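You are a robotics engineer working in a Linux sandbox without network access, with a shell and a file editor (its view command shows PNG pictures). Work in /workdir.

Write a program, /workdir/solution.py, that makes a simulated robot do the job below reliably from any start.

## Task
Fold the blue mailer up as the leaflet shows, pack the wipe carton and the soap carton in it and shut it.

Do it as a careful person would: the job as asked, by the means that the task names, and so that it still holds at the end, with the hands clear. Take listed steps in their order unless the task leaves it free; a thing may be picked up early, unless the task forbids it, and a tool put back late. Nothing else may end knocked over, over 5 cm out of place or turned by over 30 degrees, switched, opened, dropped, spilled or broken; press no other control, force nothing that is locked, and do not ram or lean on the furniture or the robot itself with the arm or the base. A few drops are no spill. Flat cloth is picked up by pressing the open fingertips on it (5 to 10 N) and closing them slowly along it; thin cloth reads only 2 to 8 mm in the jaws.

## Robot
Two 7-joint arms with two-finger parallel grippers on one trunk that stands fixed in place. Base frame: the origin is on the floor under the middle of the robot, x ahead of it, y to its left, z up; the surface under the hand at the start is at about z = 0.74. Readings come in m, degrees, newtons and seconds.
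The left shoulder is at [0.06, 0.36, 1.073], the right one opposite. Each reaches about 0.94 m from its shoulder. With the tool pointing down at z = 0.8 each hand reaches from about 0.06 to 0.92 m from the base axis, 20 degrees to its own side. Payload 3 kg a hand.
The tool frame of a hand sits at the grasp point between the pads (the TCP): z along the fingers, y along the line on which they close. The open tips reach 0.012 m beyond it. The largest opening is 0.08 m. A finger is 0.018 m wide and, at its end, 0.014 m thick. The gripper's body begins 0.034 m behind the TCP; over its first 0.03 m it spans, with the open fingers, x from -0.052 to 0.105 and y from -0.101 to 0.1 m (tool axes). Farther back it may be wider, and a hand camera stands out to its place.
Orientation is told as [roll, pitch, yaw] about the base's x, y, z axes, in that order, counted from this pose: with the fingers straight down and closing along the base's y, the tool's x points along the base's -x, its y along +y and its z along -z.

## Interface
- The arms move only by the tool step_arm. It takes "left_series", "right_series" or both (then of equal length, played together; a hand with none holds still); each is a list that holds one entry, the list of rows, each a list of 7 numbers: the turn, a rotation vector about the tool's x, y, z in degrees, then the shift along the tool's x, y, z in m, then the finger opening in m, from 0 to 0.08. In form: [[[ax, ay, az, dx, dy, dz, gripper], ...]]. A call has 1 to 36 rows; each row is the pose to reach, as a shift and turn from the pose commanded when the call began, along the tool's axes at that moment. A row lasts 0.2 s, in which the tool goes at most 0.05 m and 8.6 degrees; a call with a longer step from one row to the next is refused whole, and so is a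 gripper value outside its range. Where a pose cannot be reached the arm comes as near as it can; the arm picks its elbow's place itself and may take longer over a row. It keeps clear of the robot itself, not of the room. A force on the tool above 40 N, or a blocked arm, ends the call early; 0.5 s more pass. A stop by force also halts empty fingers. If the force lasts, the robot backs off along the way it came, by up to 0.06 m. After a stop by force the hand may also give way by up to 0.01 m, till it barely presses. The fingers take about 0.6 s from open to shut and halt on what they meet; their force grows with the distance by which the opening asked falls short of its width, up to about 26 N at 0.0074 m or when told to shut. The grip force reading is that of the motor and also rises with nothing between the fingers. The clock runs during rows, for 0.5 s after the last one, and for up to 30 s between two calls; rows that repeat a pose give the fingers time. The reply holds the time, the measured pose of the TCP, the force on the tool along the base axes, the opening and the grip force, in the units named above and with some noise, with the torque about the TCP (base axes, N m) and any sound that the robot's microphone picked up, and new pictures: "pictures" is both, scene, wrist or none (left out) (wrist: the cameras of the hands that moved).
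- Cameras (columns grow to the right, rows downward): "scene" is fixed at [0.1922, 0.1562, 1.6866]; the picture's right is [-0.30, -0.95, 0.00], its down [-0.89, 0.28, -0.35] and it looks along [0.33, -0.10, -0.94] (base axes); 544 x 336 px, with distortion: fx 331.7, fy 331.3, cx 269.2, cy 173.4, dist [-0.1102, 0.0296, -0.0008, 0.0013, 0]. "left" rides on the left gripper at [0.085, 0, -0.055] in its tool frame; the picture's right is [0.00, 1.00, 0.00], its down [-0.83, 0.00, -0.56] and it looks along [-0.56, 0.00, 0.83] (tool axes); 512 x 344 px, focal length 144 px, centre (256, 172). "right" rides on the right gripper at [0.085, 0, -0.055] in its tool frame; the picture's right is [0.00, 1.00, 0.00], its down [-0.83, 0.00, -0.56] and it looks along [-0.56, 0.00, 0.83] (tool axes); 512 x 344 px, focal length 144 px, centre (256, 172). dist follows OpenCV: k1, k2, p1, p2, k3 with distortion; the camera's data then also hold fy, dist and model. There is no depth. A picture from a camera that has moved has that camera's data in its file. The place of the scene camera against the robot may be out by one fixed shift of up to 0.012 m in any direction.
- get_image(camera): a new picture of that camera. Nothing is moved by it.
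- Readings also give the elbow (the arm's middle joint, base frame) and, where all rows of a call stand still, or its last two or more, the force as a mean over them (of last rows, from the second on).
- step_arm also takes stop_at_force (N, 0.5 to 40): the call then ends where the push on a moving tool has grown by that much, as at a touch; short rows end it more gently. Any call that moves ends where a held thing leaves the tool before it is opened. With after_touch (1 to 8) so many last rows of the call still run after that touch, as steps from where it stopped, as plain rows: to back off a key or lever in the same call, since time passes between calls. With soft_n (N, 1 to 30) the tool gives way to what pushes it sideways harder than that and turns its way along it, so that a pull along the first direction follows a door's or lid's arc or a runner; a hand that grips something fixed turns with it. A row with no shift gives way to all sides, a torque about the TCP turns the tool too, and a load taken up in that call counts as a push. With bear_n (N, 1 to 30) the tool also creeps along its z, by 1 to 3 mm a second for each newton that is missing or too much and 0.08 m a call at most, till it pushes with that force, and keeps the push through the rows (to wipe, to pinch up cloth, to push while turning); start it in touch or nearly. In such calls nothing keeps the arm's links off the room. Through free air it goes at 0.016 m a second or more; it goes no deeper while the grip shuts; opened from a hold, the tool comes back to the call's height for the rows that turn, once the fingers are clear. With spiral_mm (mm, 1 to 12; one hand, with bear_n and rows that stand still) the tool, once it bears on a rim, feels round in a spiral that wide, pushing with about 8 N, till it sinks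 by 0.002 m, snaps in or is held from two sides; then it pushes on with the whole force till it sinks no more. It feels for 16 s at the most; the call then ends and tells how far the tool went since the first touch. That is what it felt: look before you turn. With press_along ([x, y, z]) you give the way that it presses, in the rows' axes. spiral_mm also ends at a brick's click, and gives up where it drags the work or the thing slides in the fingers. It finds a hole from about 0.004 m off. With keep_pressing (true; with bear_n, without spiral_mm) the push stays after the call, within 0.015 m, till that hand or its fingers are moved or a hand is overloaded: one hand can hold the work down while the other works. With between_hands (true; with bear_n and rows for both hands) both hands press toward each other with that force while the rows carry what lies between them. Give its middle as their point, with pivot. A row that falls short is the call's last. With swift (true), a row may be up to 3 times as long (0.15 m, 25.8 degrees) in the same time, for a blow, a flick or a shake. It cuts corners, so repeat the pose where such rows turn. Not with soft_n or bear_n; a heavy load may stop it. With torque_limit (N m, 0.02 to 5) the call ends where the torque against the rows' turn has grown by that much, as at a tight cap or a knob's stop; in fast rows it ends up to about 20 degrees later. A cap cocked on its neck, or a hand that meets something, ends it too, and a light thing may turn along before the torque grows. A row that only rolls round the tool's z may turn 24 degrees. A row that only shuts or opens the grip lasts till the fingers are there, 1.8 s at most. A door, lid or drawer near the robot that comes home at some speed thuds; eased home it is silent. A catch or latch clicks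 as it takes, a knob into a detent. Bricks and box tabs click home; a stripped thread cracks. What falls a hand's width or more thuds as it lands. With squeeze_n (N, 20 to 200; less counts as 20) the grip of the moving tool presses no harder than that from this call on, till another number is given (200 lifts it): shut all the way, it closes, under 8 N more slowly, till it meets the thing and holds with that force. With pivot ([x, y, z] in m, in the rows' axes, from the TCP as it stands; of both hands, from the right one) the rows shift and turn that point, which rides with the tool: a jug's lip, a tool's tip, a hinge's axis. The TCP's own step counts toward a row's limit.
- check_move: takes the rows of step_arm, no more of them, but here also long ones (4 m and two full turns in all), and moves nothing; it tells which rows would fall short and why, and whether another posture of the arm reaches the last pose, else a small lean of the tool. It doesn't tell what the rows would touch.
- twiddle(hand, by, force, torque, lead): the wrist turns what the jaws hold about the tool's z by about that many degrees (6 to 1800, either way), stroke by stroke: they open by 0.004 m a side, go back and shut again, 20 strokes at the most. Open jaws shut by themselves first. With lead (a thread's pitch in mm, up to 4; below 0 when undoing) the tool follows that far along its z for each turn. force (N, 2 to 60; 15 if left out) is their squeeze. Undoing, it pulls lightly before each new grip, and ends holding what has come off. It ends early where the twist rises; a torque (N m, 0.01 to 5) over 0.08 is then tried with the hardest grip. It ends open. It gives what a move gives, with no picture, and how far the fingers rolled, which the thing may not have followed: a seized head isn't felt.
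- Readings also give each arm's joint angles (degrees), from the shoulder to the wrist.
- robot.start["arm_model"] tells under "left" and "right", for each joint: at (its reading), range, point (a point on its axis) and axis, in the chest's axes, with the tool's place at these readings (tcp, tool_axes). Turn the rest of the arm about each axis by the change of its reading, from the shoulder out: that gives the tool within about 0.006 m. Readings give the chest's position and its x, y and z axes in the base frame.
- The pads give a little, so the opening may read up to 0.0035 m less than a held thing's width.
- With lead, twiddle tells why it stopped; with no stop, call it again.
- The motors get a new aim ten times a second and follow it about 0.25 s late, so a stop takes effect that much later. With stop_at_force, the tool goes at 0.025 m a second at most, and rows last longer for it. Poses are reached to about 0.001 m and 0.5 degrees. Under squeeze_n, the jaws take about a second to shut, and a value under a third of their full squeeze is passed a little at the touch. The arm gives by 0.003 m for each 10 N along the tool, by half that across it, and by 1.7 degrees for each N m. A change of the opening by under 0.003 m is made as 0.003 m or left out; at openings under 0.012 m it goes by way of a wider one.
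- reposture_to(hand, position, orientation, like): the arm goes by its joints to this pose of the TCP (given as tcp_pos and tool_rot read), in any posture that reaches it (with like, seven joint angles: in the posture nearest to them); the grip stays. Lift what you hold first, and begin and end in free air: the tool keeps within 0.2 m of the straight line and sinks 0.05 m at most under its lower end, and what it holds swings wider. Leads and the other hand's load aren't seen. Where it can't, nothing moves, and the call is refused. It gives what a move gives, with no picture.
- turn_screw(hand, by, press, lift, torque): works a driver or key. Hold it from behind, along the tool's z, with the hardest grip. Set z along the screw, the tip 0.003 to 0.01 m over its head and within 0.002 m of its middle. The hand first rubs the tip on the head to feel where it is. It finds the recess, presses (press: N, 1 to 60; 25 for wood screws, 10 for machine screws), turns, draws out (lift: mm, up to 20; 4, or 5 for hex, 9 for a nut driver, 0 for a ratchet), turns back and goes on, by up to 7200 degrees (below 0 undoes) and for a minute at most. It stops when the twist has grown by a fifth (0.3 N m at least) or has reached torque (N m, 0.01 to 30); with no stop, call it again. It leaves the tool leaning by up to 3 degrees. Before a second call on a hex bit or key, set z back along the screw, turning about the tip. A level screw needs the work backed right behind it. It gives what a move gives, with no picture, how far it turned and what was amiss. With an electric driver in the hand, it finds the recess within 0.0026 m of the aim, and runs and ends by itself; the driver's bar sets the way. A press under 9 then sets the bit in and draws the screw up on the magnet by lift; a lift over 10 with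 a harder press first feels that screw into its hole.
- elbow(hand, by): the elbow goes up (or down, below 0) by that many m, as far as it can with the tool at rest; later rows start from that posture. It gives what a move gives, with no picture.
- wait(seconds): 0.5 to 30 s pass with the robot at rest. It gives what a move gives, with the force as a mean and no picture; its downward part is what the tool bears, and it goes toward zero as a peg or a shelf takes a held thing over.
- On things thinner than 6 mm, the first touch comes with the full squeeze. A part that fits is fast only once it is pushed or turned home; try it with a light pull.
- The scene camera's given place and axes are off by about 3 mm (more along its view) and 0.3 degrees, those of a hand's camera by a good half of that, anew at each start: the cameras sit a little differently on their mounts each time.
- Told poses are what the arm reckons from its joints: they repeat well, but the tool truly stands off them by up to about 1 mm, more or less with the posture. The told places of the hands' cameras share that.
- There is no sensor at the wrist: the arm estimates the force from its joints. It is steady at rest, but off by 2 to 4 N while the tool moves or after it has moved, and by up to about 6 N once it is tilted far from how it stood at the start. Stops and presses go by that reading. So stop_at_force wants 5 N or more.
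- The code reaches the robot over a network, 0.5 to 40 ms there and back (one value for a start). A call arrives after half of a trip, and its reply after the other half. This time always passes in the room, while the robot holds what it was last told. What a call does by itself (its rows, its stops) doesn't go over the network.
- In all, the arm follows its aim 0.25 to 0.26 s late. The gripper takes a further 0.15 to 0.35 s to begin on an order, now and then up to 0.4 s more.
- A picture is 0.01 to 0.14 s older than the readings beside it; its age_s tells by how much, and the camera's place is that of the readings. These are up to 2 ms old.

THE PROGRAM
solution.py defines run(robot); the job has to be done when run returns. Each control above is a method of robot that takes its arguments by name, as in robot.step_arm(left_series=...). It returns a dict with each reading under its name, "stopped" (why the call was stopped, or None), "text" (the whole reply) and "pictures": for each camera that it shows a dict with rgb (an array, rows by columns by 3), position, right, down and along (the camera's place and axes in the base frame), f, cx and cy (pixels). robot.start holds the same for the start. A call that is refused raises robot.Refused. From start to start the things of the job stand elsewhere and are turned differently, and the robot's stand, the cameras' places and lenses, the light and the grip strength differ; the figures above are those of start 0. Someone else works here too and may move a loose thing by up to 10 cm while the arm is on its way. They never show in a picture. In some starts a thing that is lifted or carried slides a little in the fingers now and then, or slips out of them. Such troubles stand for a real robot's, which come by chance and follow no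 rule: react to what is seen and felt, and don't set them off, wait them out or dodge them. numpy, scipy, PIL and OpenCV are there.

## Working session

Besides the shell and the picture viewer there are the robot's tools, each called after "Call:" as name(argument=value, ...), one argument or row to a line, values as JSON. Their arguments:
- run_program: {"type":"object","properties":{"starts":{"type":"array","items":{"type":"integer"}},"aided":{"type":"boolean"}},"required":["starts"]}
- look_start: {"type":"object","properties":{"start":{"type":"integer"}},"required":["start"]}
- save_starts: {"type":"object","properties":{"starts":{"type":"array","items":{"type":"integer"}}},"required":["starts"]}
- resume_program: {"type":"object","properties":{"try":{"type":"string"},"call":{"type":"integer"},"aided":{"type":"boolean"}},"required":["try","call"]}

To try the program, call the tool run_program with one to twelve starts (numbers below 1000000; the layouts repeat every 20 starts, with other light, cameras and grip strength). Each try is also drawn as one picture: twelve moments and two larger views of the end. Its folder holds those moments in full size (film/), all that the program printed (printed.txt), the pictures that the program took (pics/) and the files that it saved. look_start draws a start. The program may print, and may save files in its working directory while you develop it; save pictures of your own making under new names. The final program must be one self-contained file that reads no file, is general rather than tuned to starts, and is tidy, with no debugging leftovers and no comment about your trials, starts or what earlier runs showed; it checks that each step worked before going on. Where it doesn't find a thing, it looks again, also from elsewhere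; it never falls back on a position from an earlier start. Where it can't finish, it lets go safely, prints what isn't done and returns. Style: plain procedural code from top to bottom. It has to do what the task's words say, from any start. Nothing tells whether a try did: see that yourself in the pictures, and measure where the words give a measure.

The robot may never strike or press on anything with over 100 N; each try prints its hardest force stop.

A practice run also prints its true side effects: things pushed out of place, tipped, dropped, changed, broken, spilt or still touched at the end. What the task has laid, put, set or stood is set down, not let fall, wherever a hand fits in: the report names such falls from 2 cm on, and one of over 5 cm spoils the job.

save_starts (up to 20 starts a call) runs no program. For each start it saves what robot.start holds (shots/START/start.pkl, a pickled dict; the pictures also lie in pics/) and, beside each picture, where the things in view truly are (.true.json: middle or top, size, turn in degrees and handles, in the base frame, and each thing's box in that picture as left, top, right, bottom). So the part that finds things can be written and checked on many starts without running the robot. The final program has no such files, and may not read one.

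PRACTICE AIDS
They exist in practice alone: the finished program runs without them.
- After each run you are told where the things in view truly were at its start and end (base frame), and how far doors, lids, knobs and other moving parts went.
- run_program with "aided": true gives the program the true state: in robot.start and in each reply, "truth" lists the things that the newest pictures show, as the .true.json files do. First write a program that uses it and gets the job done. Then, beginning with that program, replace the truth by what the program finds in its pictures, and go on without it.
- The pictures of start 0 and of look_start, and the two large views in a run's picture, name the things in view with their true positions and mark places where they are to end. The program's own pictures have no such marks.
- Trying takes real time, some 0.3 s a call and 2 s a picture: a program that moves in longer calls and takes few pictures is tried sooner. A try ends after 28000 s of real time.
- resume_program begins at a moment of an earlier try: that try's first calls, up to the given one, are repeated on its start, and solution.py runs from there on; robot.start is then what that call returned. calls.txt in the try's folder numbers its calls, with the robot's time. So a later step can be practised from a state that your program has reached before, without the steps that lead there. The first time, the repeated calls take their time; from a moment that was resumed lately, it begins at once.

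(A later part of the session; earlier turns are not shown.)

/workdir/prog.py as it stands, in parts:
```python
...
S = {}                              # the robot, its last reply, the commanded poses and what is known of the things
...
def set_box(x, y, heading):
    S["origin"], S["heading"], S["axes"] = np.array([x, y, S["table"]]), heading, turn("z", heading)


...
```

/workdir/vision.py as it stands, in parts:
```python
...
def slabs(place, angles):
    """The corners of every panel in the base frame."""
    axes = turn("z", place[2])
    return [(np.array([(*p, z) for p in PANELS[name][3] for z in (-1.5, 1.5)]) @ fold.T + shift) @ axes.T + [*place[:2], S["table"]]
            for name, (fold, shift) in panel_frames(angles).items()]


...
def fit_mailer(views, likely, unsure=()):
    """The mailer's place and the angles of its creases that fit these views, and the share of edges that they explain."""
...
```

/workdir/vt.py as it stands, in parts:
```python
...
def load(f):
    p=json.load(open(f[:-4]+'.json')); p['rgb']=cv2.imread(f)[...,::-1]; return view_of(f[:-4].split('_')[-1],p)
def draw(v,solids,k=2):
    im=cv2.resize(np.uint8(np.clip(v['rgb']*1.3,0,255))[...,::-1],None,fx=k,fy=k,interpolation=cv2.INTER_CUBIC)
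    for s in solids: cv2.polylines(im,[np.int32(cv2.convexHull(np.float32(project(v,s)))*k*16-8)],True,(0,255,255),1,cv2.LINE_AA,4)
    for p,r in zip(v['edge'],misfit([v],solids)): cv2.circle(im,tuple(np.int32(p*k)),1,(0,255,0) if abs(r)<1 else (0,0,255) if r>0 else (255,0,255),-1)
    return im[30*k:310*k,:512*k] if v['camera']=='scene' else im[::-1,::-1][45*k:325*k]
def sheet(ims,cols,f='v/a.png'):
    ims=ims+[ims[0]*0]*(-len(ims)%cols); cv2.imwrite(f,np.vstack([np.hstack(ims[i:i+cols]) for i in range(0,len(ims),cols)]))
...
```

```bash
cd /workdir; python3 lg.py 054_start121 166 178 row rwt riw fw bw l box | cut -c1-190; python3 lg.py 054_start146 247 252 wipe | cut -c1-170;  python3 lg.py 054_start146 263 272 wipe l box | cut -c1-170; for r in 121 163 146; do ls runs/054_start$r/pics | grep png | tail -64 | tr '\n' ' ' | sed 's/.png//g; s/_left/L/g; s/_right/R/g; s/_scene/S/g'; echo; done
```

```text
166 side_wall:780 L-64,58,40 e-0.5,-0.3,0.0 F3,0,-0 w59.8 row=85.1 rwt=58.5 riw=19.6 fw=84.7 bw=70.1 l=0.7 box -0,0,1 0 t0 
167 side_wall:781 L208,60,162 e0.0,-0.2,-0.4 F1,2,-1 w79.8 row=77.3 rwt=60.0 riw=21.6 fw=83.1 bw=67.6 l=0.7 box 26,10,1 -16 t0 
168 side_wall:782 L208,60,162 e0.0,0.2,-0.4 F1,2,-1 w0.0 row=77.2 rwt=60.3 riw=21.6 fw=83.1 bw=67.6 l=-1.8 box 26,10,1 -16 t0 
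169 side_wall:783 L54,60,218 e-0.5,0.2,0.7 F1,3,0 w0.0 row=90.3 rwt=62.6 riw=18.1 fw=83.0 bw=90.7 l=8.2 box -4,2,14 1 t7 
170 side_wall:784 R-6,-94,23 e0.1,0.1,0.5 F-0,-1,0 w29.0 row=89.0 rwt=93.6 riw=63.9 fw=85.2 bw=91.2 l=4.6 box -9,-2,1 5 t0 
171 side_wall:802 R-6,-99,26 e-0.3,0.2,-0.2 F0,-1,-2 w9.0 row=90.0 rwt=70.2 riw=109.9 fw=84.7 bw=91.2 l=8.5 box -2,1,3 0 t1 
172 side_wall:803 R-6,-99,26 e-0.5,0.8,0.6 F0,1,-1 w9.2 row=90.0 rwt=70.4 riw=109.7 fw=84.7 bw=91.2 l=8.6 box -2,1,3 0 t1 
173 side_wall:804 R-6,-99,21 e-0.2,0.4,9.3 F-2,-6,24 w9.4 row=90.3 rwt=79.7 riw=100.6 fw=87.0 bw=91.2 l=8.5 box -2,0,1 0 t0 click, click
174 side_wall:805 R-6,-93,22 e0.4,-0.3,0.3 F1,-1,-0 w27.4 row=89.6 rwt=89.8 riw=89.5 fw=87.8 bw=91.2 l=6.5 box -6,1,2 2 t0 
175 side_wall:808 R-7,-79,110 e-0.7,0.1,0.3 F-0,-1,1 w60.2 row=89.6 rwt=89.8 riw=89.5 fw=87.8 bw=91.2 l=2.3 box -16,8,1 7 t0 
176 side_wall:788 L57,60,217 e-0.5,-0.2,-0.3 F1,1,0 w59.9 row=89.6 rwt=89.8 riw=89.5 fw=87.8 bw=91.2 l=1.5 box -34,2,1 19 t0 
177 side_wall:789 L53,106,282 e-0.5,0.1,-0.6 F0,0,-0 w59.9 row=89.6 rwt=89.8 riw=89.5 fw=87.8 bw=91.2 l=1.5 box -34,2,1 19 t0 
178 park:194 L-20,250,160 e-0.2,0.4,-0.1 F0,1,-1 w79.9 R-21,-250,160 e-0.9,-0.3,-0.3 F0,-1,2 w80.0 row=89.6 rwt=89.8 riw=89.5 fw=87.8 bw=91.2 l=1.5 box -34,2,1 19 t0 
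247 pack:870 L232,300,7 e0.2,0.1,0.7 F-0,-1,0 w79.9 wipe 240,297,9 -16 t0 
248 carry:860 L232,300,6 e0.2,0.2,0.2 F-0,-1,0 w52.2 wipe 240,297,9 -16 t0 
250 carry:860 L82,286,71 e110.7,10.5,-19.0 F-1,-1,0 w0.0 wipe 135,287,9 -9 t0 
251 get_clear:199 L82,286,71 e0.0,0.0,0.2 F-1,-1,-0 w20.2 R-23,-244,161 e-0.0,-0.2,0.0 F-1,-1,-3 w79.9 wipe 135,287,9 -9 t0 
252 get_clear:202 L-20,249,280 e0.0,-0.9,-0.1 F-0,-0,0 w79.9 wipe 135,287,9 -9 t0 
263 pack:870 L129,288,6 e-0.5,0.0,0.1 F-1,0,2 w79.9 wipe 136,287,9 -9 t0 l=0.6 box -1,-1,1 -0 t0 
264 carry:860 L129,288,6 e-0.6,-0.1,0.1 F-1,0,2 w52.2 wipe 136,286,9 -9 t0 l=0.6 box -1,-1,1 -0 t0 
266 carry:860 L-29,274,90 e-0.7,-0.8,0.2 F1,-4,2 w52.2 wipe -22,274,94 -0 t3 l=0.6 box -1,-1,1 -0 t0 
269 carry:860 L3,34,23 e0.4,0.3,0.0 F1,-0,2 w52.2 wipe 9,34,26 -0 t3 l=0.6 box 5,-1,1 -0 t0 
270 pack:881 L3,34,23 e0.4,0.3,0.0 F1,-1,2 w63.4 wipe 9,34,12 -0 t0 l=0.6 box 5,-1,1 -0 t0 
271 pack:882 L-25,120,140 e-0.3,0.3,0.3 F2,-3,-1 w63.4 wipe 9,34,12 -0 t0 l=0.6 box 5,-1,1 -0 t0 
272 park:194 L-20,250,161 e0.2,-0.2,0.6 F2,-2,2 w79.9 R-20,-250,160 e-0.4,0.4,-0.4 F-0,-2,-2 w79.9 wipe 9,34,12 -0 t0 l=0.6 box 5,-1,1 -0 t0 
063S 065R 066S 071R 072S 092L 093R 094S 096R 097S 105L 106R 107S 109R 110S 114R 115S 123L 124R 125S 130L 131S 135L 136S 146L 147R 148S 153R 154S 158R 159S 169L 170R 171S 173R 174S 207L 208R 209S 218L 219S 248L 249R 250S 256L 258L 264L 265R 266S 269L 271L 276L 277R 278S 281L 283L 288L 289R 290S 293L 295L 300L 301R 302S 
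092L 093R 094S 096L 097S 105L 106R 107S 109R 110S 114R 115S 123L 124R 125S 130L 131S 135L 136S 146L 147R 148S 153R 154S 158R 159S 169L 170R 171S 173R 174S 209L 210R 211S 213L 214S 243L 244R 245S 247L 248S 255L 256R 257S 263L 265L 270L 271R 272S 278L 280L 285L 286R 287S 293L 295L 300L 301R 302S 308L 310L 315L 316R 317S 
174R 175S 180R 181S 185R 186S 195L 196R 197S 199R 200S 232L 233R 234S 236L 237S 266L 267R 268S 274L 276L 279L 286L 287R 288S 291L 293L 296L 298R 299S 304L 305R 306S 312R 314R 317R 319L 320S 325L 326R 327S 329L 330R 331S 334L 335S 340L 341R 342S 345L 346S 351L 352R 353S 359L 360S 365L 366R 367S 373L 374S 379L 380R 381S 
```

```bash
cd /workdir && cat > t8.py <<'E'
from vt import *
ims=[]
for run,n,name in (('054_start121','256_left','wipe'),('054_start121','258_left','wipe'),('054_start163','263_left','wipe'),('054_start163','265_left','wipe'),('054_start146','276_left','wipe'),('054_start146','279_left','wipe'),('054_start146','314_right','soap'),('054_start146','317_right','soap'),('054_start146','334_left','soap')):
    v=load('runs/%s/pics/%s.png'%(run,n)); im=v['rgb'][...,::-1].copy()[:290]
    cv2.drawContours(im,cv2.findContours(np.uint8(v['masks'][name+' carton']),cv2.RETR_EXTERNAL,cv2.CHAIN_APPROX_SIMPLE)[0],-1,(0,0,255),1); ims.append(im)
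sheet(ims,3)
E
python3 t8.py
```

```text
(no output)
```

View /workdir/v/a.png

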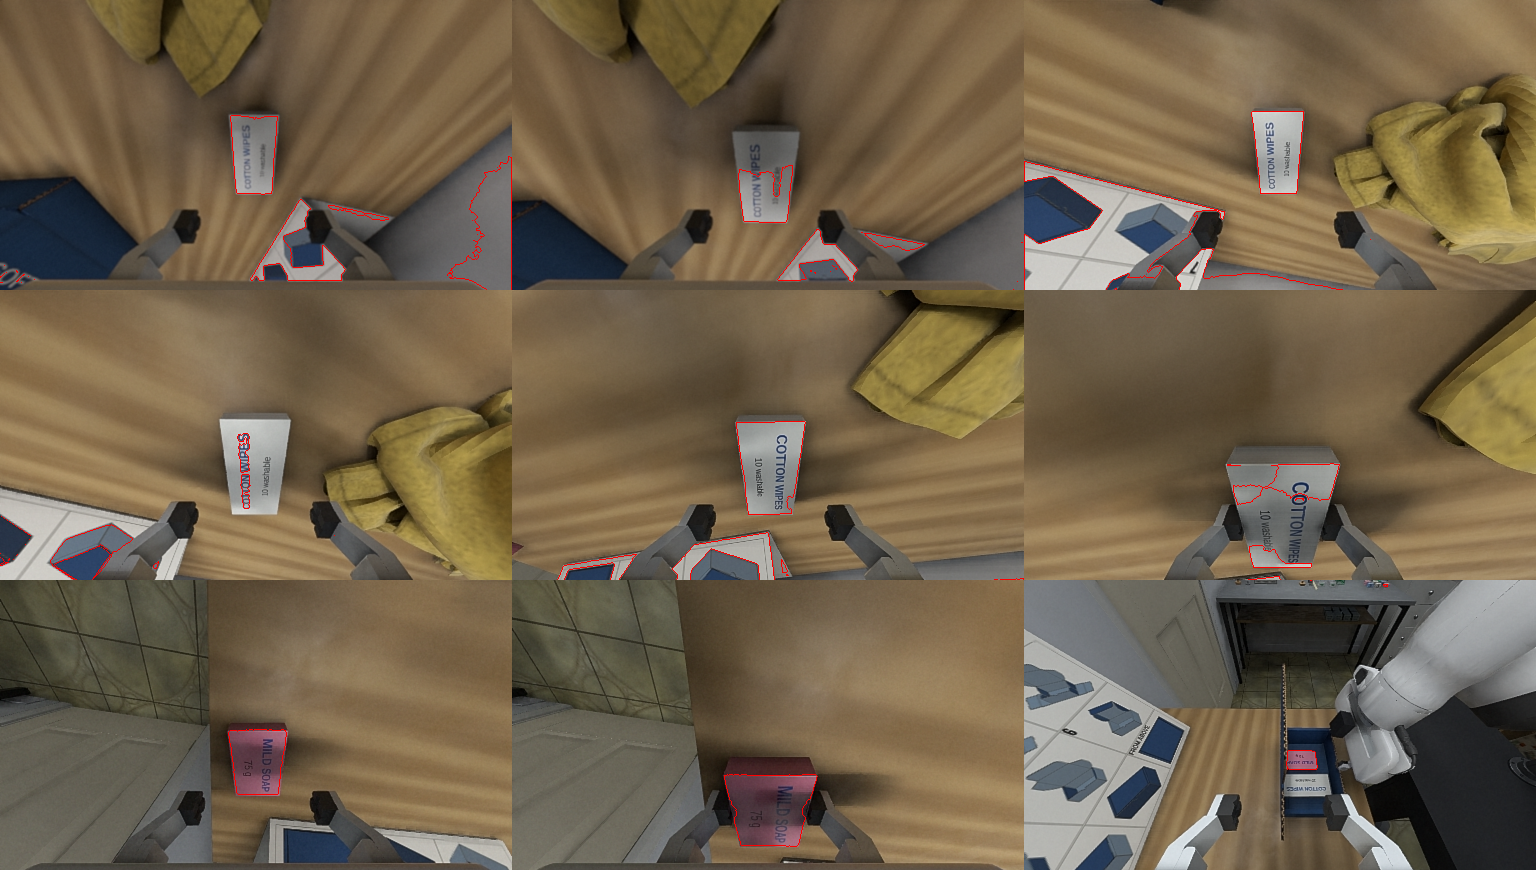

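```bash
cd /workdir && cat > t8.py <<'E'
from vt import *
ims=[]
for run,n,name in (('054_start121','248_left','wipe'),('054_start121','258_left','wipe'),('054_start121','250_scene','wipe'),('054_start163','265_left','wipe'),('054_start163','257_scene','wipe'),('054_start146','279_left','wipe'),('054_start146','314_right','soap'),('054_start146','326_right','soap'),('054_start146','327_scene','soap')):
    v=load('runs/%s/pics/%s.png'%(run,n)); rgb=cv2.GaussianBlur(np.float32(v['rgb']),(0,0),.7)[:290,:512]+4; r,g,b=np.moveaxis(rgb,-1,0)
    wood=(r>1.18*b)&(g>1.05*b)&(r>45)&(b>.52*g); wood&=g>np.median(g[wood]); ref=np.median(rgb[wood],0); print(n,ref,ref/ref[1]*100)
    w=np.log(r/g*ref[1]/ref[0]); c=np.log(b/g*ref[1]/ref[2])
    im=np.zeros_like(rgb); im[...,0]=np.digitize(c,[-.15,.1,.16,.22])*62; im[...,2]=np.digitize(w,[-.3,-.06,.06])*80; im[...,1]=g*.7
    ims.append(np.uint8(im))
sheet(ims,3)
E
python3 t8.py
```

```text
248_left [142.8 119.3  86.2] [119.7 100.   72.3]
258_left [127.3 103.8  74.5] [122.6 100.   71.8]
250_scene [147.3 128.4  94.8] [114.8 100.   73.8]
265_left [151.3 127.   89.7] [119.1 100.   70.6]
257_scene [164.  135.   99.7] [121.4 100.   73.8]
279_left [139.4 115.7  80.7] [120.4 100.   69.7]
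314_right [135.1 111.8  81.3] [120.8 100.   72.7]
326_right [128.9 106.3  77.6] [121.2 100.   73. ]
327_scene [131.8 107.   83.7] [123.2 100.   78.3]
```

View /workdir/v/a.png

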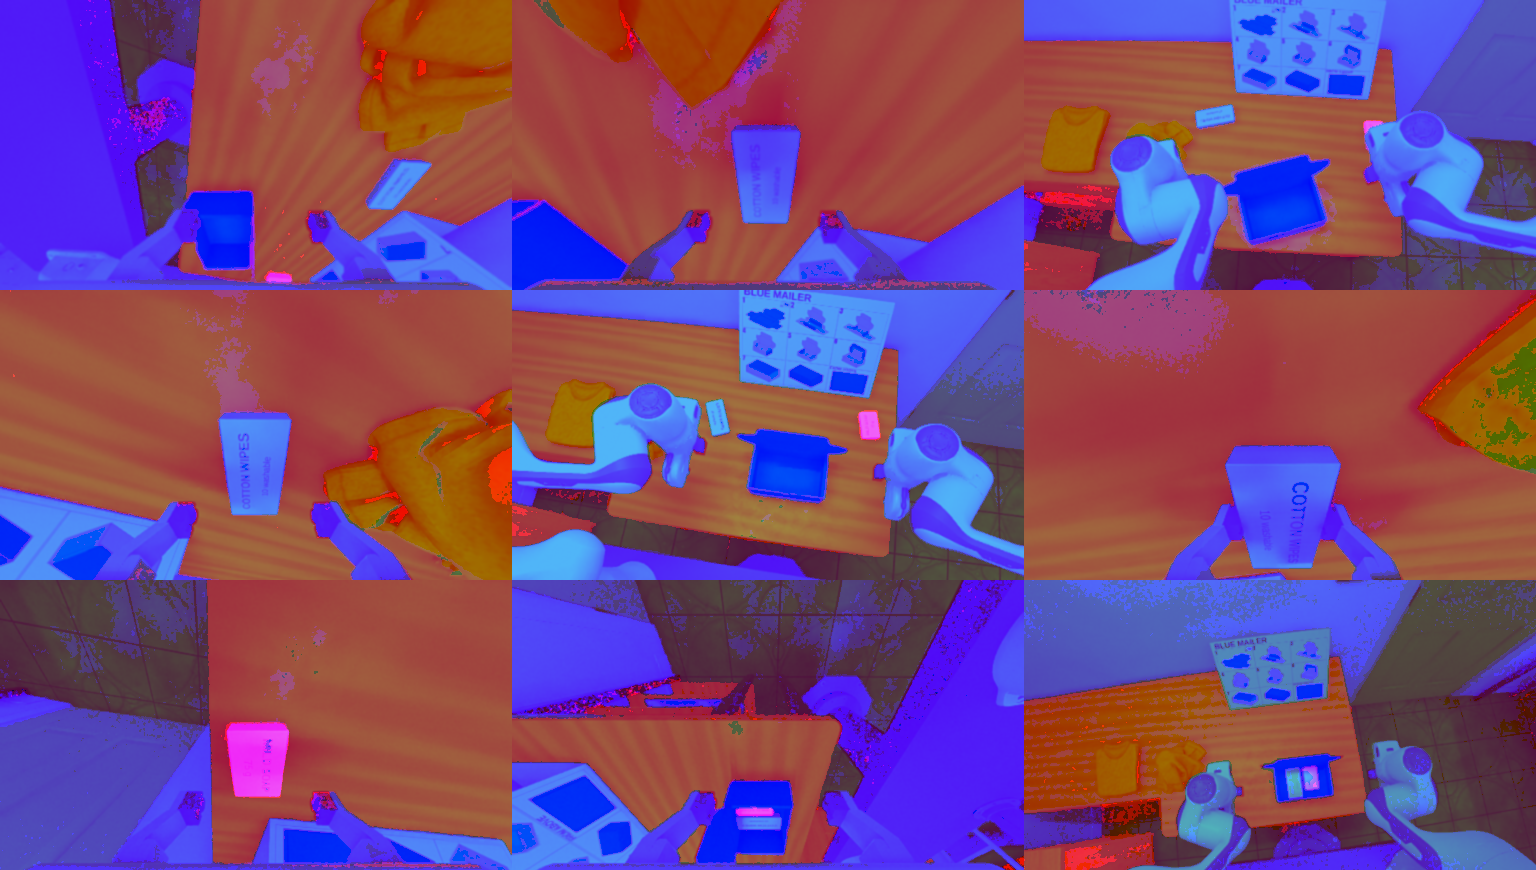

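```bash
cd /workdir && cat > t7.py <<'E'
from vt import *
ims=[]
for run,step,n,hoped in (('054_start121',7,169,{'front ear-':85,'back ear-':85}),('054_start146',3,None,{'back':45,'lid':0,'tuck':0})):
    st=pickle.load(open('runs/%s/log.pkl'%run,'rb'))[1][step]
    S['errors']={k:np.array(v) for k,v in st['errors'].items()}; S['angles']=st['angles']
    fs=sorted(glob.glob('runs/%s/pics/*.png'%run)); L=[l.split() for l in open('runs/%s/calls.txt'%run) if l[0].isdigit()]
    k=sum('get_image' in l for l in L if int(l[0])<=st['call'])+3
    print(fs[k-3:k]); views=[load(f) for f in fs[k-3:k]]
    for ang in (hoped,{a:.55*b for a,b in hoped.items()},{a:0 for a in hoped}):
        set_box(*st['box']); p,a,q=fit_mailer(views,S['angles']|ang,hoped); print(p,{k:round(v) for k,v in a.items()},round(q,2))
    set_box(*st['box']); p,a,q=fit_mailer(views,S['angles'],hoped)
    ims+=[draw(v,slabs(p,a),1) for v in views]
sheet(ims,3)
E
python3 t7.py
```

```text
['runs/054_start121/pics/169_left.png', 'runs/054_start121/pics/170_right.png', 'runs/054_start121/pics/171_scene.png']
[438.   -0.8  -0.1] {'front ear-': 87, 'back ear-': 91, 'front': 80, 'front ear+': 86, 'back': 74, 'lid': -37, 'tuck': 79, 'back ear+': 88} 0.67
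[438.   -0.8  -0.1] {'front ear-': 86, 'back ear-': 91, 'front': 80, 'front ear+': 86, 'back': 74, 'lid': -37, 'tuck': 79, 'back ear+': 88} 0.67
[438.   -0.6  -0.1] {'front ear-': 86, 'back ear-': 91, 'front': 80, 'front ear+': 86, 'back': 72, 'lid': -42, 'tuck': -10, 'back ear+': 90} 0.62
['runs/054_start146/pics/124_left.png', 'runs/054_start146/pics/125_right.png', 'runs/054_start146/pics/126_scene.png']
[434.5 146.5 -28.7] {'back': 43, 'lid': 0, 'tuck': -54, 'front': 85, 'front ear+': -1, 'front ear-': 0} 0.9
[434.5 146.5 -28.7] {'back': 43, 'lid': 0, 'tuck': -54, 'front': 85, 'front ear+': -1, 'front ear-': 0} 0.9
[434.5 146.5 -28.7] {'back': 43, 'lid': 0, 'tuck': -54, 'front': 85, 'front ear+': -1, 'front ear-': 0} 0.9
```

View /workdir/v/a.png

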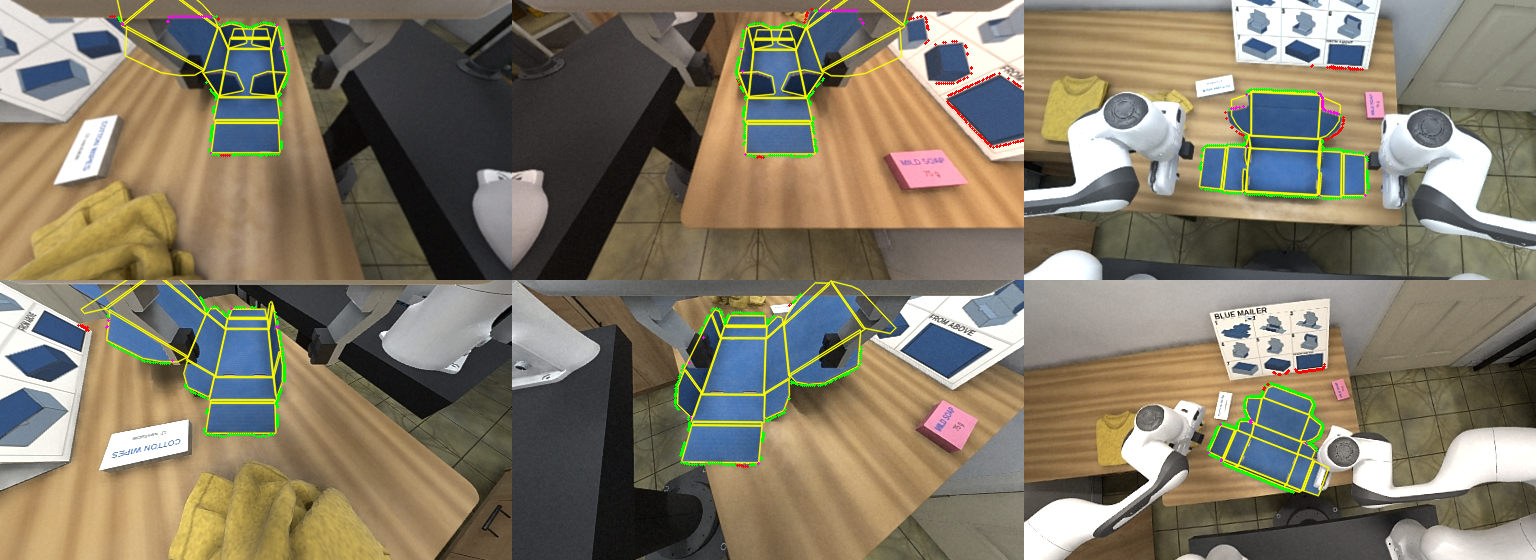

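```bash
cd /workdir && python3 - <<'E'
import pickle,numpy as np
np.set_printoptions(precision=0,suppress=True,linewidth=200)
for run,rng in (('054_start100',(5,19)),('054_start146',(26,50))):
  for e in pickle.load(open('runs/%s/log.pkl'%run,'rb'))[0]:
    if rng[0]<=e['n']<=rng[1] and ('left_series' in e['k'] or e['name']!='step_arm') and not 41<e['n']<47:
        r=e['r']; print(e['n'],e['name'][:4],np.array(r['left_joint angles']),1000*np.array(r['left_tcp_pos']),np.array(r['left_tool_rot']),np.array(r['right_joint angles']), np.array(e['k'].get('like',[])))
E
cat t6.py; sed -n 60,140p sim.py | cut -c1-260
```

```text
5 step [   8.  -15.  -11.  136.   -3.   59. -116.] [ 518.  389. 1062.] [  -0.    0. -114.] [ 34.  -1.   7. 147.   0.  34. -24.] []
6 repo [-109.   41.  114.  134.  -39.   71.  -88.] [ 517.  390. 1062.] [   0.    0. -115.] [ 34.  -1.   7. 147.   0.  34. -24.] [-111.   38.  115.  134.  -37.   69.  -90.]
7 step [-94.  34.  88. 142. -48.  48. -84.] [517. 390. 912.] [   0.    0. -115.] [ 34.  -1.   7. 147.   0.  34. -24.] []
16 step [-130.  -10.  165.  170.   43.    3. -210.] [321. 259. 778.] [ -1.  -2. 158.] [  30.   57.   22.   83.    1.   50. -112.] []
17 step [-130.  -11.  165.  170.   43.    3. -210.] [322. 258. 775.] [ -1.  -3. 158.] [  30.   57.   22.   83.    1.   50. -112.] []
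18 step [-129.  -11.  164.  170.   42.    3. -209.] [321. 258. 774.] [ -2.  -3. 158.] [  30.   57.   22.   83.    1.   50. -112.] []
19 step [-129.  -11.  164.  170.   42.    3. -209.] [321. 258. 774.] [ -2.  -3. 158.] [  30.   57.   22.   83.    1.   50. -112.] []
27 step [-126.   19.  127.  132.  -17.   61. -108.] [ 538.  378. 1061.] [  -0.   -0. -119.] [ 18.  -0.  23. 146.   0.  34. -20.] []
28 repo [-102.   42.  110.  130.  -41.   72.  -90.] [ 537.  378. 1062.] [   0.    0. -119.] [ 18.  -0.  23. 146.   0.  34. -20.] [-102.   42.  110.  130.  -41.   72.  -90.]
29 step [-88.  39.  85. 138. -53.  53. -85.] [536. 377. 912.] [  -0.    0. -119.] [ 18.  -0.  23. 146.   0.  34. -20.] []
38 step [ -70.    1.   86.  174.  -16.    8. -175.] [330. 263. 807.] [ -1.  -2. 153.] [  20.   60.   33.   86.  -12.   48. -102.] []
39 step [ -20.    9.   27.  169.  -52.    7. -149.] [330. 262. 786.] [ -1.  -2. 154.] [  20.   60.   33.   86.  -12.   48. -102.] []
40 step [ -12.   16.   15.  164.  -71.    6. -133.] [330. 262. 764.] [ -1.  -2. 154.] [  20.   60.   33.   86.  -12.   48. -102.] []
41 step [ -12.   19.   14.  162.  -80.    6. -126.] [330. 263. 753.] [ -1.  -2. 153.] [  20.   60.   33.   86.  -12.   48. -102.] []
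47 step [ -13.   19.   17.  161.  -72.    8. -132.] [339. 258. 754.] [ -1.  -2. 153.] [  20.   60.   33.   86.  -12.   48. -102.] []
48 step [ -27.   20.   27.  163.  -58.    6. -150.] [340. 258. 758.] [  6.  -2. 153.] [  20.   60.   33.   86.  -12.   48. -102.] []
49 step [ -24.   21.   23.  163.  -63.    3. -150.] [340. 258. 758.] [  6.  -0. 149.] [  20.   60.   33.   86.  -12.   48. -102.] []
50 step [ -25.    8.   37.  167.  -31.    9. -166.] [362. 244. 800.] [  0.  -0. 151.] [  20.   59.   33.   86.  -12.   48. -102.] []
import sim,sys,numpy as np
rep=sim.Fake.report
def r(s,*a):
    for t in s.trace[::int(sys.argv[3])]:
        if t[0]!='park': print(t[0][:2],*[x for h in t[1] for x in (np.round(t[1][h]).astype(int),np.round(1000*sim.kin.fk(h,t[1][h])[0]).astype(int))],round(t[4]))
    return {}
sim.Fake.report=r
print(sim.one((int(sys.argv[1]),eval(sys.argv[2]),None)))
        for tag,q,g,A,err,origin,axes,cs in s.trace:
            o=out.setdefault(tag,{})
            def low(k,v): o[k]=min(o.get(k,999),v)
            low('reach',-err); B={}
            for h in q:
                low('q6'+h[0],q[h][5]); low('lim',np.minimum(q[h]-RANGE[:,0],RANGE[:,1]-q[h]).min())
                c,r=links(h,q[h]); p,R=kin.fk(h,q[h])[:2]; tip=1000*p+12*R[:,2]; H=HAND@R.T+tip; B[h]=(c,r,H)
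                cb=(c-origin)@axes
                for AA in (A if isinstance(A,list) else [A]):
                  for n,(Rp,t) in M.frames(AA).items():
                    if n in('l','tf','llw','rlw','liw','riw'): low('card',(M.pdist((cb-t)@Rp,M.PAN[n][3])-r).min())
                low('table',(c[:,2]-r).min()-740)
                al=np.vstack([c,H]); ra=np.r_[r,np.zeros(len(H))]
                d=np.maximum((tuck+10-al[:,0])*.9+(al[:,2]-740)*.43,al[:,2]-1005); low('leaf',(d-ra).min())
                if 'yellow t-shirt' in s.T: low('shirt',(np.linalg.norm(al-[*(1000*np.array(s.T['yellow t-shirt']['centre'][:2])),740],axis=1)-ra-110).min())
                HF=np.vstack([H,M.fingers(1000*g[h],6)@R.T+tip])
                for k in [c[:4] for c in cs if c[:4] not in tag]:
                    t=s.T[k+' carton']; Q=abs((HF-1000*np.array(t['centre']))@Rot.from_euler('z',t['yaw'],degrees=True).as_matrix())-500*np.array(t['size'])
                    low(k,(np.linalg.norm(np.maximum(Q,0),axis=1)+np.minimum(Q.max(1),0)).min())
                if tag[0] in '39' or tag[:2] in('10','11'):
                  for n,(Rp,t) in M.frames(A[0]).items():
                    if n in('l','tf','llw','rlw') and g[h]>.06: low('hcard',M.pdist(((HF-origin)@axes-t)@Rp,M.PAN[n][3]).min())
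            (c1,r1,H1),(c2,r2,H2)=B.values()
            a1,a2=np.vstack([c1,H1[::3]]),np.vstack([c2,H2[::3]]); z=np.zeros(len(H1[::3]))
            low('arms',(np.linalg.norm(a1[:,None]-a2,axis=2)-np.r_[r1,z][:,None]-np.r_[r2,z]).min())
        return out

SHORT={'front':'fw','back':'bw','lid':'l','tuck':'tf'}
for m,n in (('+','l'),('-','r')):
    for a,b in (('front ear','fe'),('back ear','be'),('outer','ow'),('top','wt'),('inner','iw'),('wing','lw')): SHORT[a+m]=n+b
def one(arg):
    n,steps,box=arg
    g={}; exec(open('/workdir/prog.py').read(),g); f=Fake(n); S=f.S=g['S']
    S.update(robot=f,last=f.start,table=740.,angles={},clicks=0,errors=dict.fromkeys(g['CAMERAS'],np.zeros(6)))
    for h in f.q: S[h]=(1000*f.c[h][0],f.c[h][1],80)
    S['cartons']={k:np.r_[1000*np.array(f.T[k]['centre'][:2]),f.T[k]['yaw']] for k in g['CARTONS']}
    S['table views']=[g['view_of'](c,p) for c,p in f.start['pictures'].items()]
    b=f.T['blue mailer']; B=[1000*b['centre'][0],1000*b['centre'][1],b['yaw']+90]; g['set_box'](*B); o0,a0=S['origin'],S['axes']; info=[]
    if box: B[:]=box
    def look(hoped={}): g['set_box'](*B); g['park'](); S['seen']=S['angles']|hoped
    slide,ready=g['slide_mailer'],g['get_ready']
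    def sl(*p): slide(*p); B[:]=p; info.append('>%d,%d,%d'%p)
    def rd(p): r=g['choose_postures'](p); info.append('%s%d%s'%(list(p)[0][0].upper(),r[0],'*'*len(r[1]))); ready(p)
    g.update(look=look,expect=lambda *a:None,photo=lambda c:None,spot_carton=lambda k,v:S['cartons'][k],slide_mailer=sl,get_ready=rd,feel_height=lambda h,p:g['move']({h:[p]}))
    f.tag='park'; f.A=[{}]; look()
    for i,(what,step,args,A,_) in enumerate(g['STEPS']):
        f.tag='%d %s'%(i,what.replace(' the','')[:12]); f.A=[{SHORT[k]:v for k,v in a.items()} for a in (S['angles'],S['angles']|A)]
        if i in steps: info.append('|'); step(*args); look(A)
        if step is g['pack']: S['cartons'].pop(args[0])
        S['seen']=S['angles']=S['angles']|A
    return f.report(o0,a0),info
if __name__=='__main__':
    import sys,multiprocessing as mp
    lay=list(eval(sys.argv[1])); steps=list(eval(sys.argv[2])); res={}
    for k,(n,(rep,info)) in enumerate(zip(lay,mp.Pool(2).map(one,[(n,steps,None) if isinstance(n,int) else (14,steps,n) for n in lay]))):
        print(n,*info)
        for tag,o in rep.items():
            for kk,v in o.items(): res.setdefault(tag,{}).setdefault(kk,[]).append((v,n if isinstance(n,int) else k))
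    lim=dict(reach=-1,q6l=10,q6r=10,lim=8)
    for tag,o in res.items(): print('%-6s'%tag,' ',' '.join(k+' '+','.join('%d(%d)'%x for x in sorted(v)[:4] if x[0]<lim.get(k,25)) for k,v in o.items() if min(v)[0]<lim.get(k,25)))
```

Call:
save_starts(
  starts=[20,21,22,23,24,25,26,27,28,29,30,31,32,33,34,35,36,37,38,39],
)

```text
shots/20: start.pkl, pics/000_scene.true.json, pics/000_right.true.json, pics/000_left.true.json
shots/21: start.pkl, pics/000_scene.true.json, pics/000_right.true.json, pics/000_left.true.json
shots/22: start.pkl, pics/000_scene.true.json, pics/000_right.true.json, pics/000_left.true.json
shots/23: start.pkl, pics/000_scene.true.json, pics/000_right.true.json, pics/000_left.true.json
shots/24: start.pkl, pics/000_scene.true.json, pics/000_right.true.json, pics/000_left.true.json
shots/25: start.pkl, pics/000_scene.true.json, pics/000_right.true.json, pics/000_left.true.json
shots/26: start.pkl, pics/000_scene.true.json, pics/000_right.true.json, pics/000_left.true.json
shots/27: start.pkl, pics/000_scene.true.json, pics/000_right.true.json, pics/000_left.true.json
shots/28: start.pkl, pics/000_scene.true.json, pics/000_right.true.json, pics/000_left.true.json
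shots/29: start.pkl, pics/000_scene.true.json, pics/000_right.true.json, pics/000_left.true.json
shots/30: start.pkl, pics/000_scene.true.json, pics/000_right.true.json, pics/000_left.true.json
shots/31: start.pkl, pics/000_scene.true.json, pics/000_right.true.json, pics/000_left.true.json
shots/32: start.pkl, pics/000_scene.true.json, pics/000_right.true.json, pics/000_left.true.json
shots/33: start.pkl, pics/000_scene.true.json, pics/000_right.true.json, pics/000_left.true.json
shots/34: start.pkl, pics/000_scene.true.json, pics/000_right.true.json, pics/000_left.true.json
shots/35: start.pkl, pics/000_scene.true.json, pics/000_right.true.json, pics/000_left.true.json
shots/36: start.pkl, pics/000_scene.true.json, pics/000_right.true.json, pics/000_left.true.json
shots/37: start.pkl, pics/000_scene.true.json, pics/000_right.true.json, pics/000_left.true.json
shots/38: start.pkl, pics/000_scene.true.json, pics/000_right.true.json, pics/000_left.true.json
shots/39: start.pkl, pics/000_scene.true.json, pics/000_right.true.json, pics/000_left.true.json
```

```bash
cd /workdir && ls && wc -l head.py card.py core.py vision.py steps.py main.py dev.py && cat b.sh && cat head.py card.py
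```

```text
__pycache__
b.sh
card.py
chk.py
cmp.py
core.py
dev.py
e1.py
hand_meas.py
head.py
ikfit.py
kin.py
layouts.pkl
lg.py
lib0.py
main.py
model.py
mont.py
o1.txt
o2.txt
old
opt2.py
opt3.py
opt_ear.py
ortho.py
pics
post.py
pr.sh
prog.py
runs
shots
sim.py
solution.py
start0
steps.py
sv.py
t1.py
t2.py
t3.py
t4.py
t5.py
t6.py
t7.py
t8.py
tab.py
v
vision.py
vt.py
   35 head.py
   41 card.py
  200 core.py
  199 vision.py
  492 steps.py
   76 main.py
   52 dev.py
 1095 total
#!/bin/bash
# usage: b.sh [until] [run step]
cd /workdir && cat head.py card.py core.py vision.py steps.py main.py > prog.py && cat prog.py dev.py > solution.py
echo "UNTIL = ${1:-99}" >> solution.py
[ -n "$2" ] && python3 -c "
import pickle,glob,sys
d=glob.glob('runs/$2*')[0]; s=pickle.load(open(d+'/log.pkl','rb'))[1][$3]; print('RESUME =',s); print(d,'call',s['call'],file=sys.stderr)" >> solution.py
python3 -m py_compile solution.py
"""Fold the blue mailer, pack the wipe carton and the soap carton in it, and shut it.

Lengths are in mm and angles in degrees. The mailer's frame stands on the table under the middle of its base,
with u toward the lid and v to the left. Steps are written for the left hand; side -1 mirrors them.
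Folded card springs back, so each crease is folded well past square and held there for a while.
"""
import re
from itertools import product

import cv2
import numpy as np
from scipy.ndimage import map_coordinates
from scipy.optimize import least_squares
from scipy.spatial.transform import Rotation as Rot

HANDS = ("left", "right")
CAMERAS = (*HANDS, "scene")
CARTONS = {"wipe carton": (115, 54, 18), "soap carton": (85, 52, 18)}
DOWN = np.diag([-1.0, 1.0, -1.0])   # the tool's axes with the fingers straight down
TIP = 12.0                          # the fingertips reach this far beyond the TCP
MARGIN = 2.0                        # edge points are taken this many pixels outside the card
S = {}                              # the robot, its last reply, the commanded poses and what is known of the things


class Trouble(Exception):
    """A step cannot go on as planned."""


def turn(axes, degrees):
    return Rot.from_euler(axes, degrees, degrees=True).as_matrix()


def expect(condition, complaint):
    if not condition:
        raise Trouble(complaint)


# ---------------------------------------------------------------- the mailer

# The blank, lying flat: parent, a point of the crease, the way from it into the panel, outline.
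PANELS = {
    "base": (None, (0, 0), (1, 0), [(-64, -103), (64, -103), (64, 103), (-64, 103)]),
    "front": ("base", (-64, 0), (-1, 0), [(-126.8, -100), (-64, -100), (-64, 100), (-126.8, 100)]),
    "back": ("base", (64, 0), (1, 0), [(64, -100), (127, -100), (127, 100), (64, 100)]),
    "lid": ("back", (127, 0), (1, 0), [(127, -93), (251.5, -93), (251.5, 93), (127, 93)]),
    "tuck": ("lid", (251.5, 0), (1, 0), [(251.5, -88), (295, -88), (309, -74), (309, 74), (295, 88), (251.5, 88)]),
}
EAR = [(67, 100), (67, 157), (70, 160), (109, 160), (122.8, 135), (125.2, 100)]
for sign, mark in ((1, "+"), (-1, "-")):
    for name, parent, crease, outline in (
            ("front ear", "front", 100, [(-u, v) for u, v in EAR]),
            ("back ear", "back", 100, EAR),
            ("outer", "base", 103, [(-65, 103), (65, 103), (65, 166.3), (-65, 166.3)]),
            ("top", "outer" + mark, 166.3, [(-61, 166.3), (61, 166.3), (61, 173.1), (-61, 173.1)]),
            ("inner", "top" + mark, 173.1, [(-61.4, 173.1), (61.4, 173.1), (58.3, 235.3), (-58.3, 235.3)]),
            ("wing", "lid", 92, [(128, 92), (139, 116), (159.5, 134), (182.4, 146.2), (226, 146.2), (246.5, 92)])):
        PANELS[name + mark] = (parent, (0, sign * crease), (0, sign), [(u, sign * v) for u, v in outline])


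def panel_frames(angles):
    """For each panel, the turn and shift that take its points from the flat blank to the folded one."""
    frames = {"base": (np.eye(3), np.array([0, 0, 1.5]))}
    for name, (parent, crease, way, _) in list(PANELS.items())[1:]:
        fold = Rot.from_rotvec(np.array([way[1], -way[0], 0]) * np.radians(angles.get(name, 0))).as_matrix()
        axes, shift = frames[parent]
        crease = np.array([*crease, 0.0])
        frames[name] = (axes @ fold, shift + axes @ (crease - fold @ crease))
    return frames


def set_box(x, y, heading):
    S["origin"], S["heading"], S["axes"] = np.array([x, y, S["table"]]), heading, turn("z", heading)


def in_box_frame(x, y):
    return (([x, y, 0] - S["origin"]) @ S["axes"])[:2]
```

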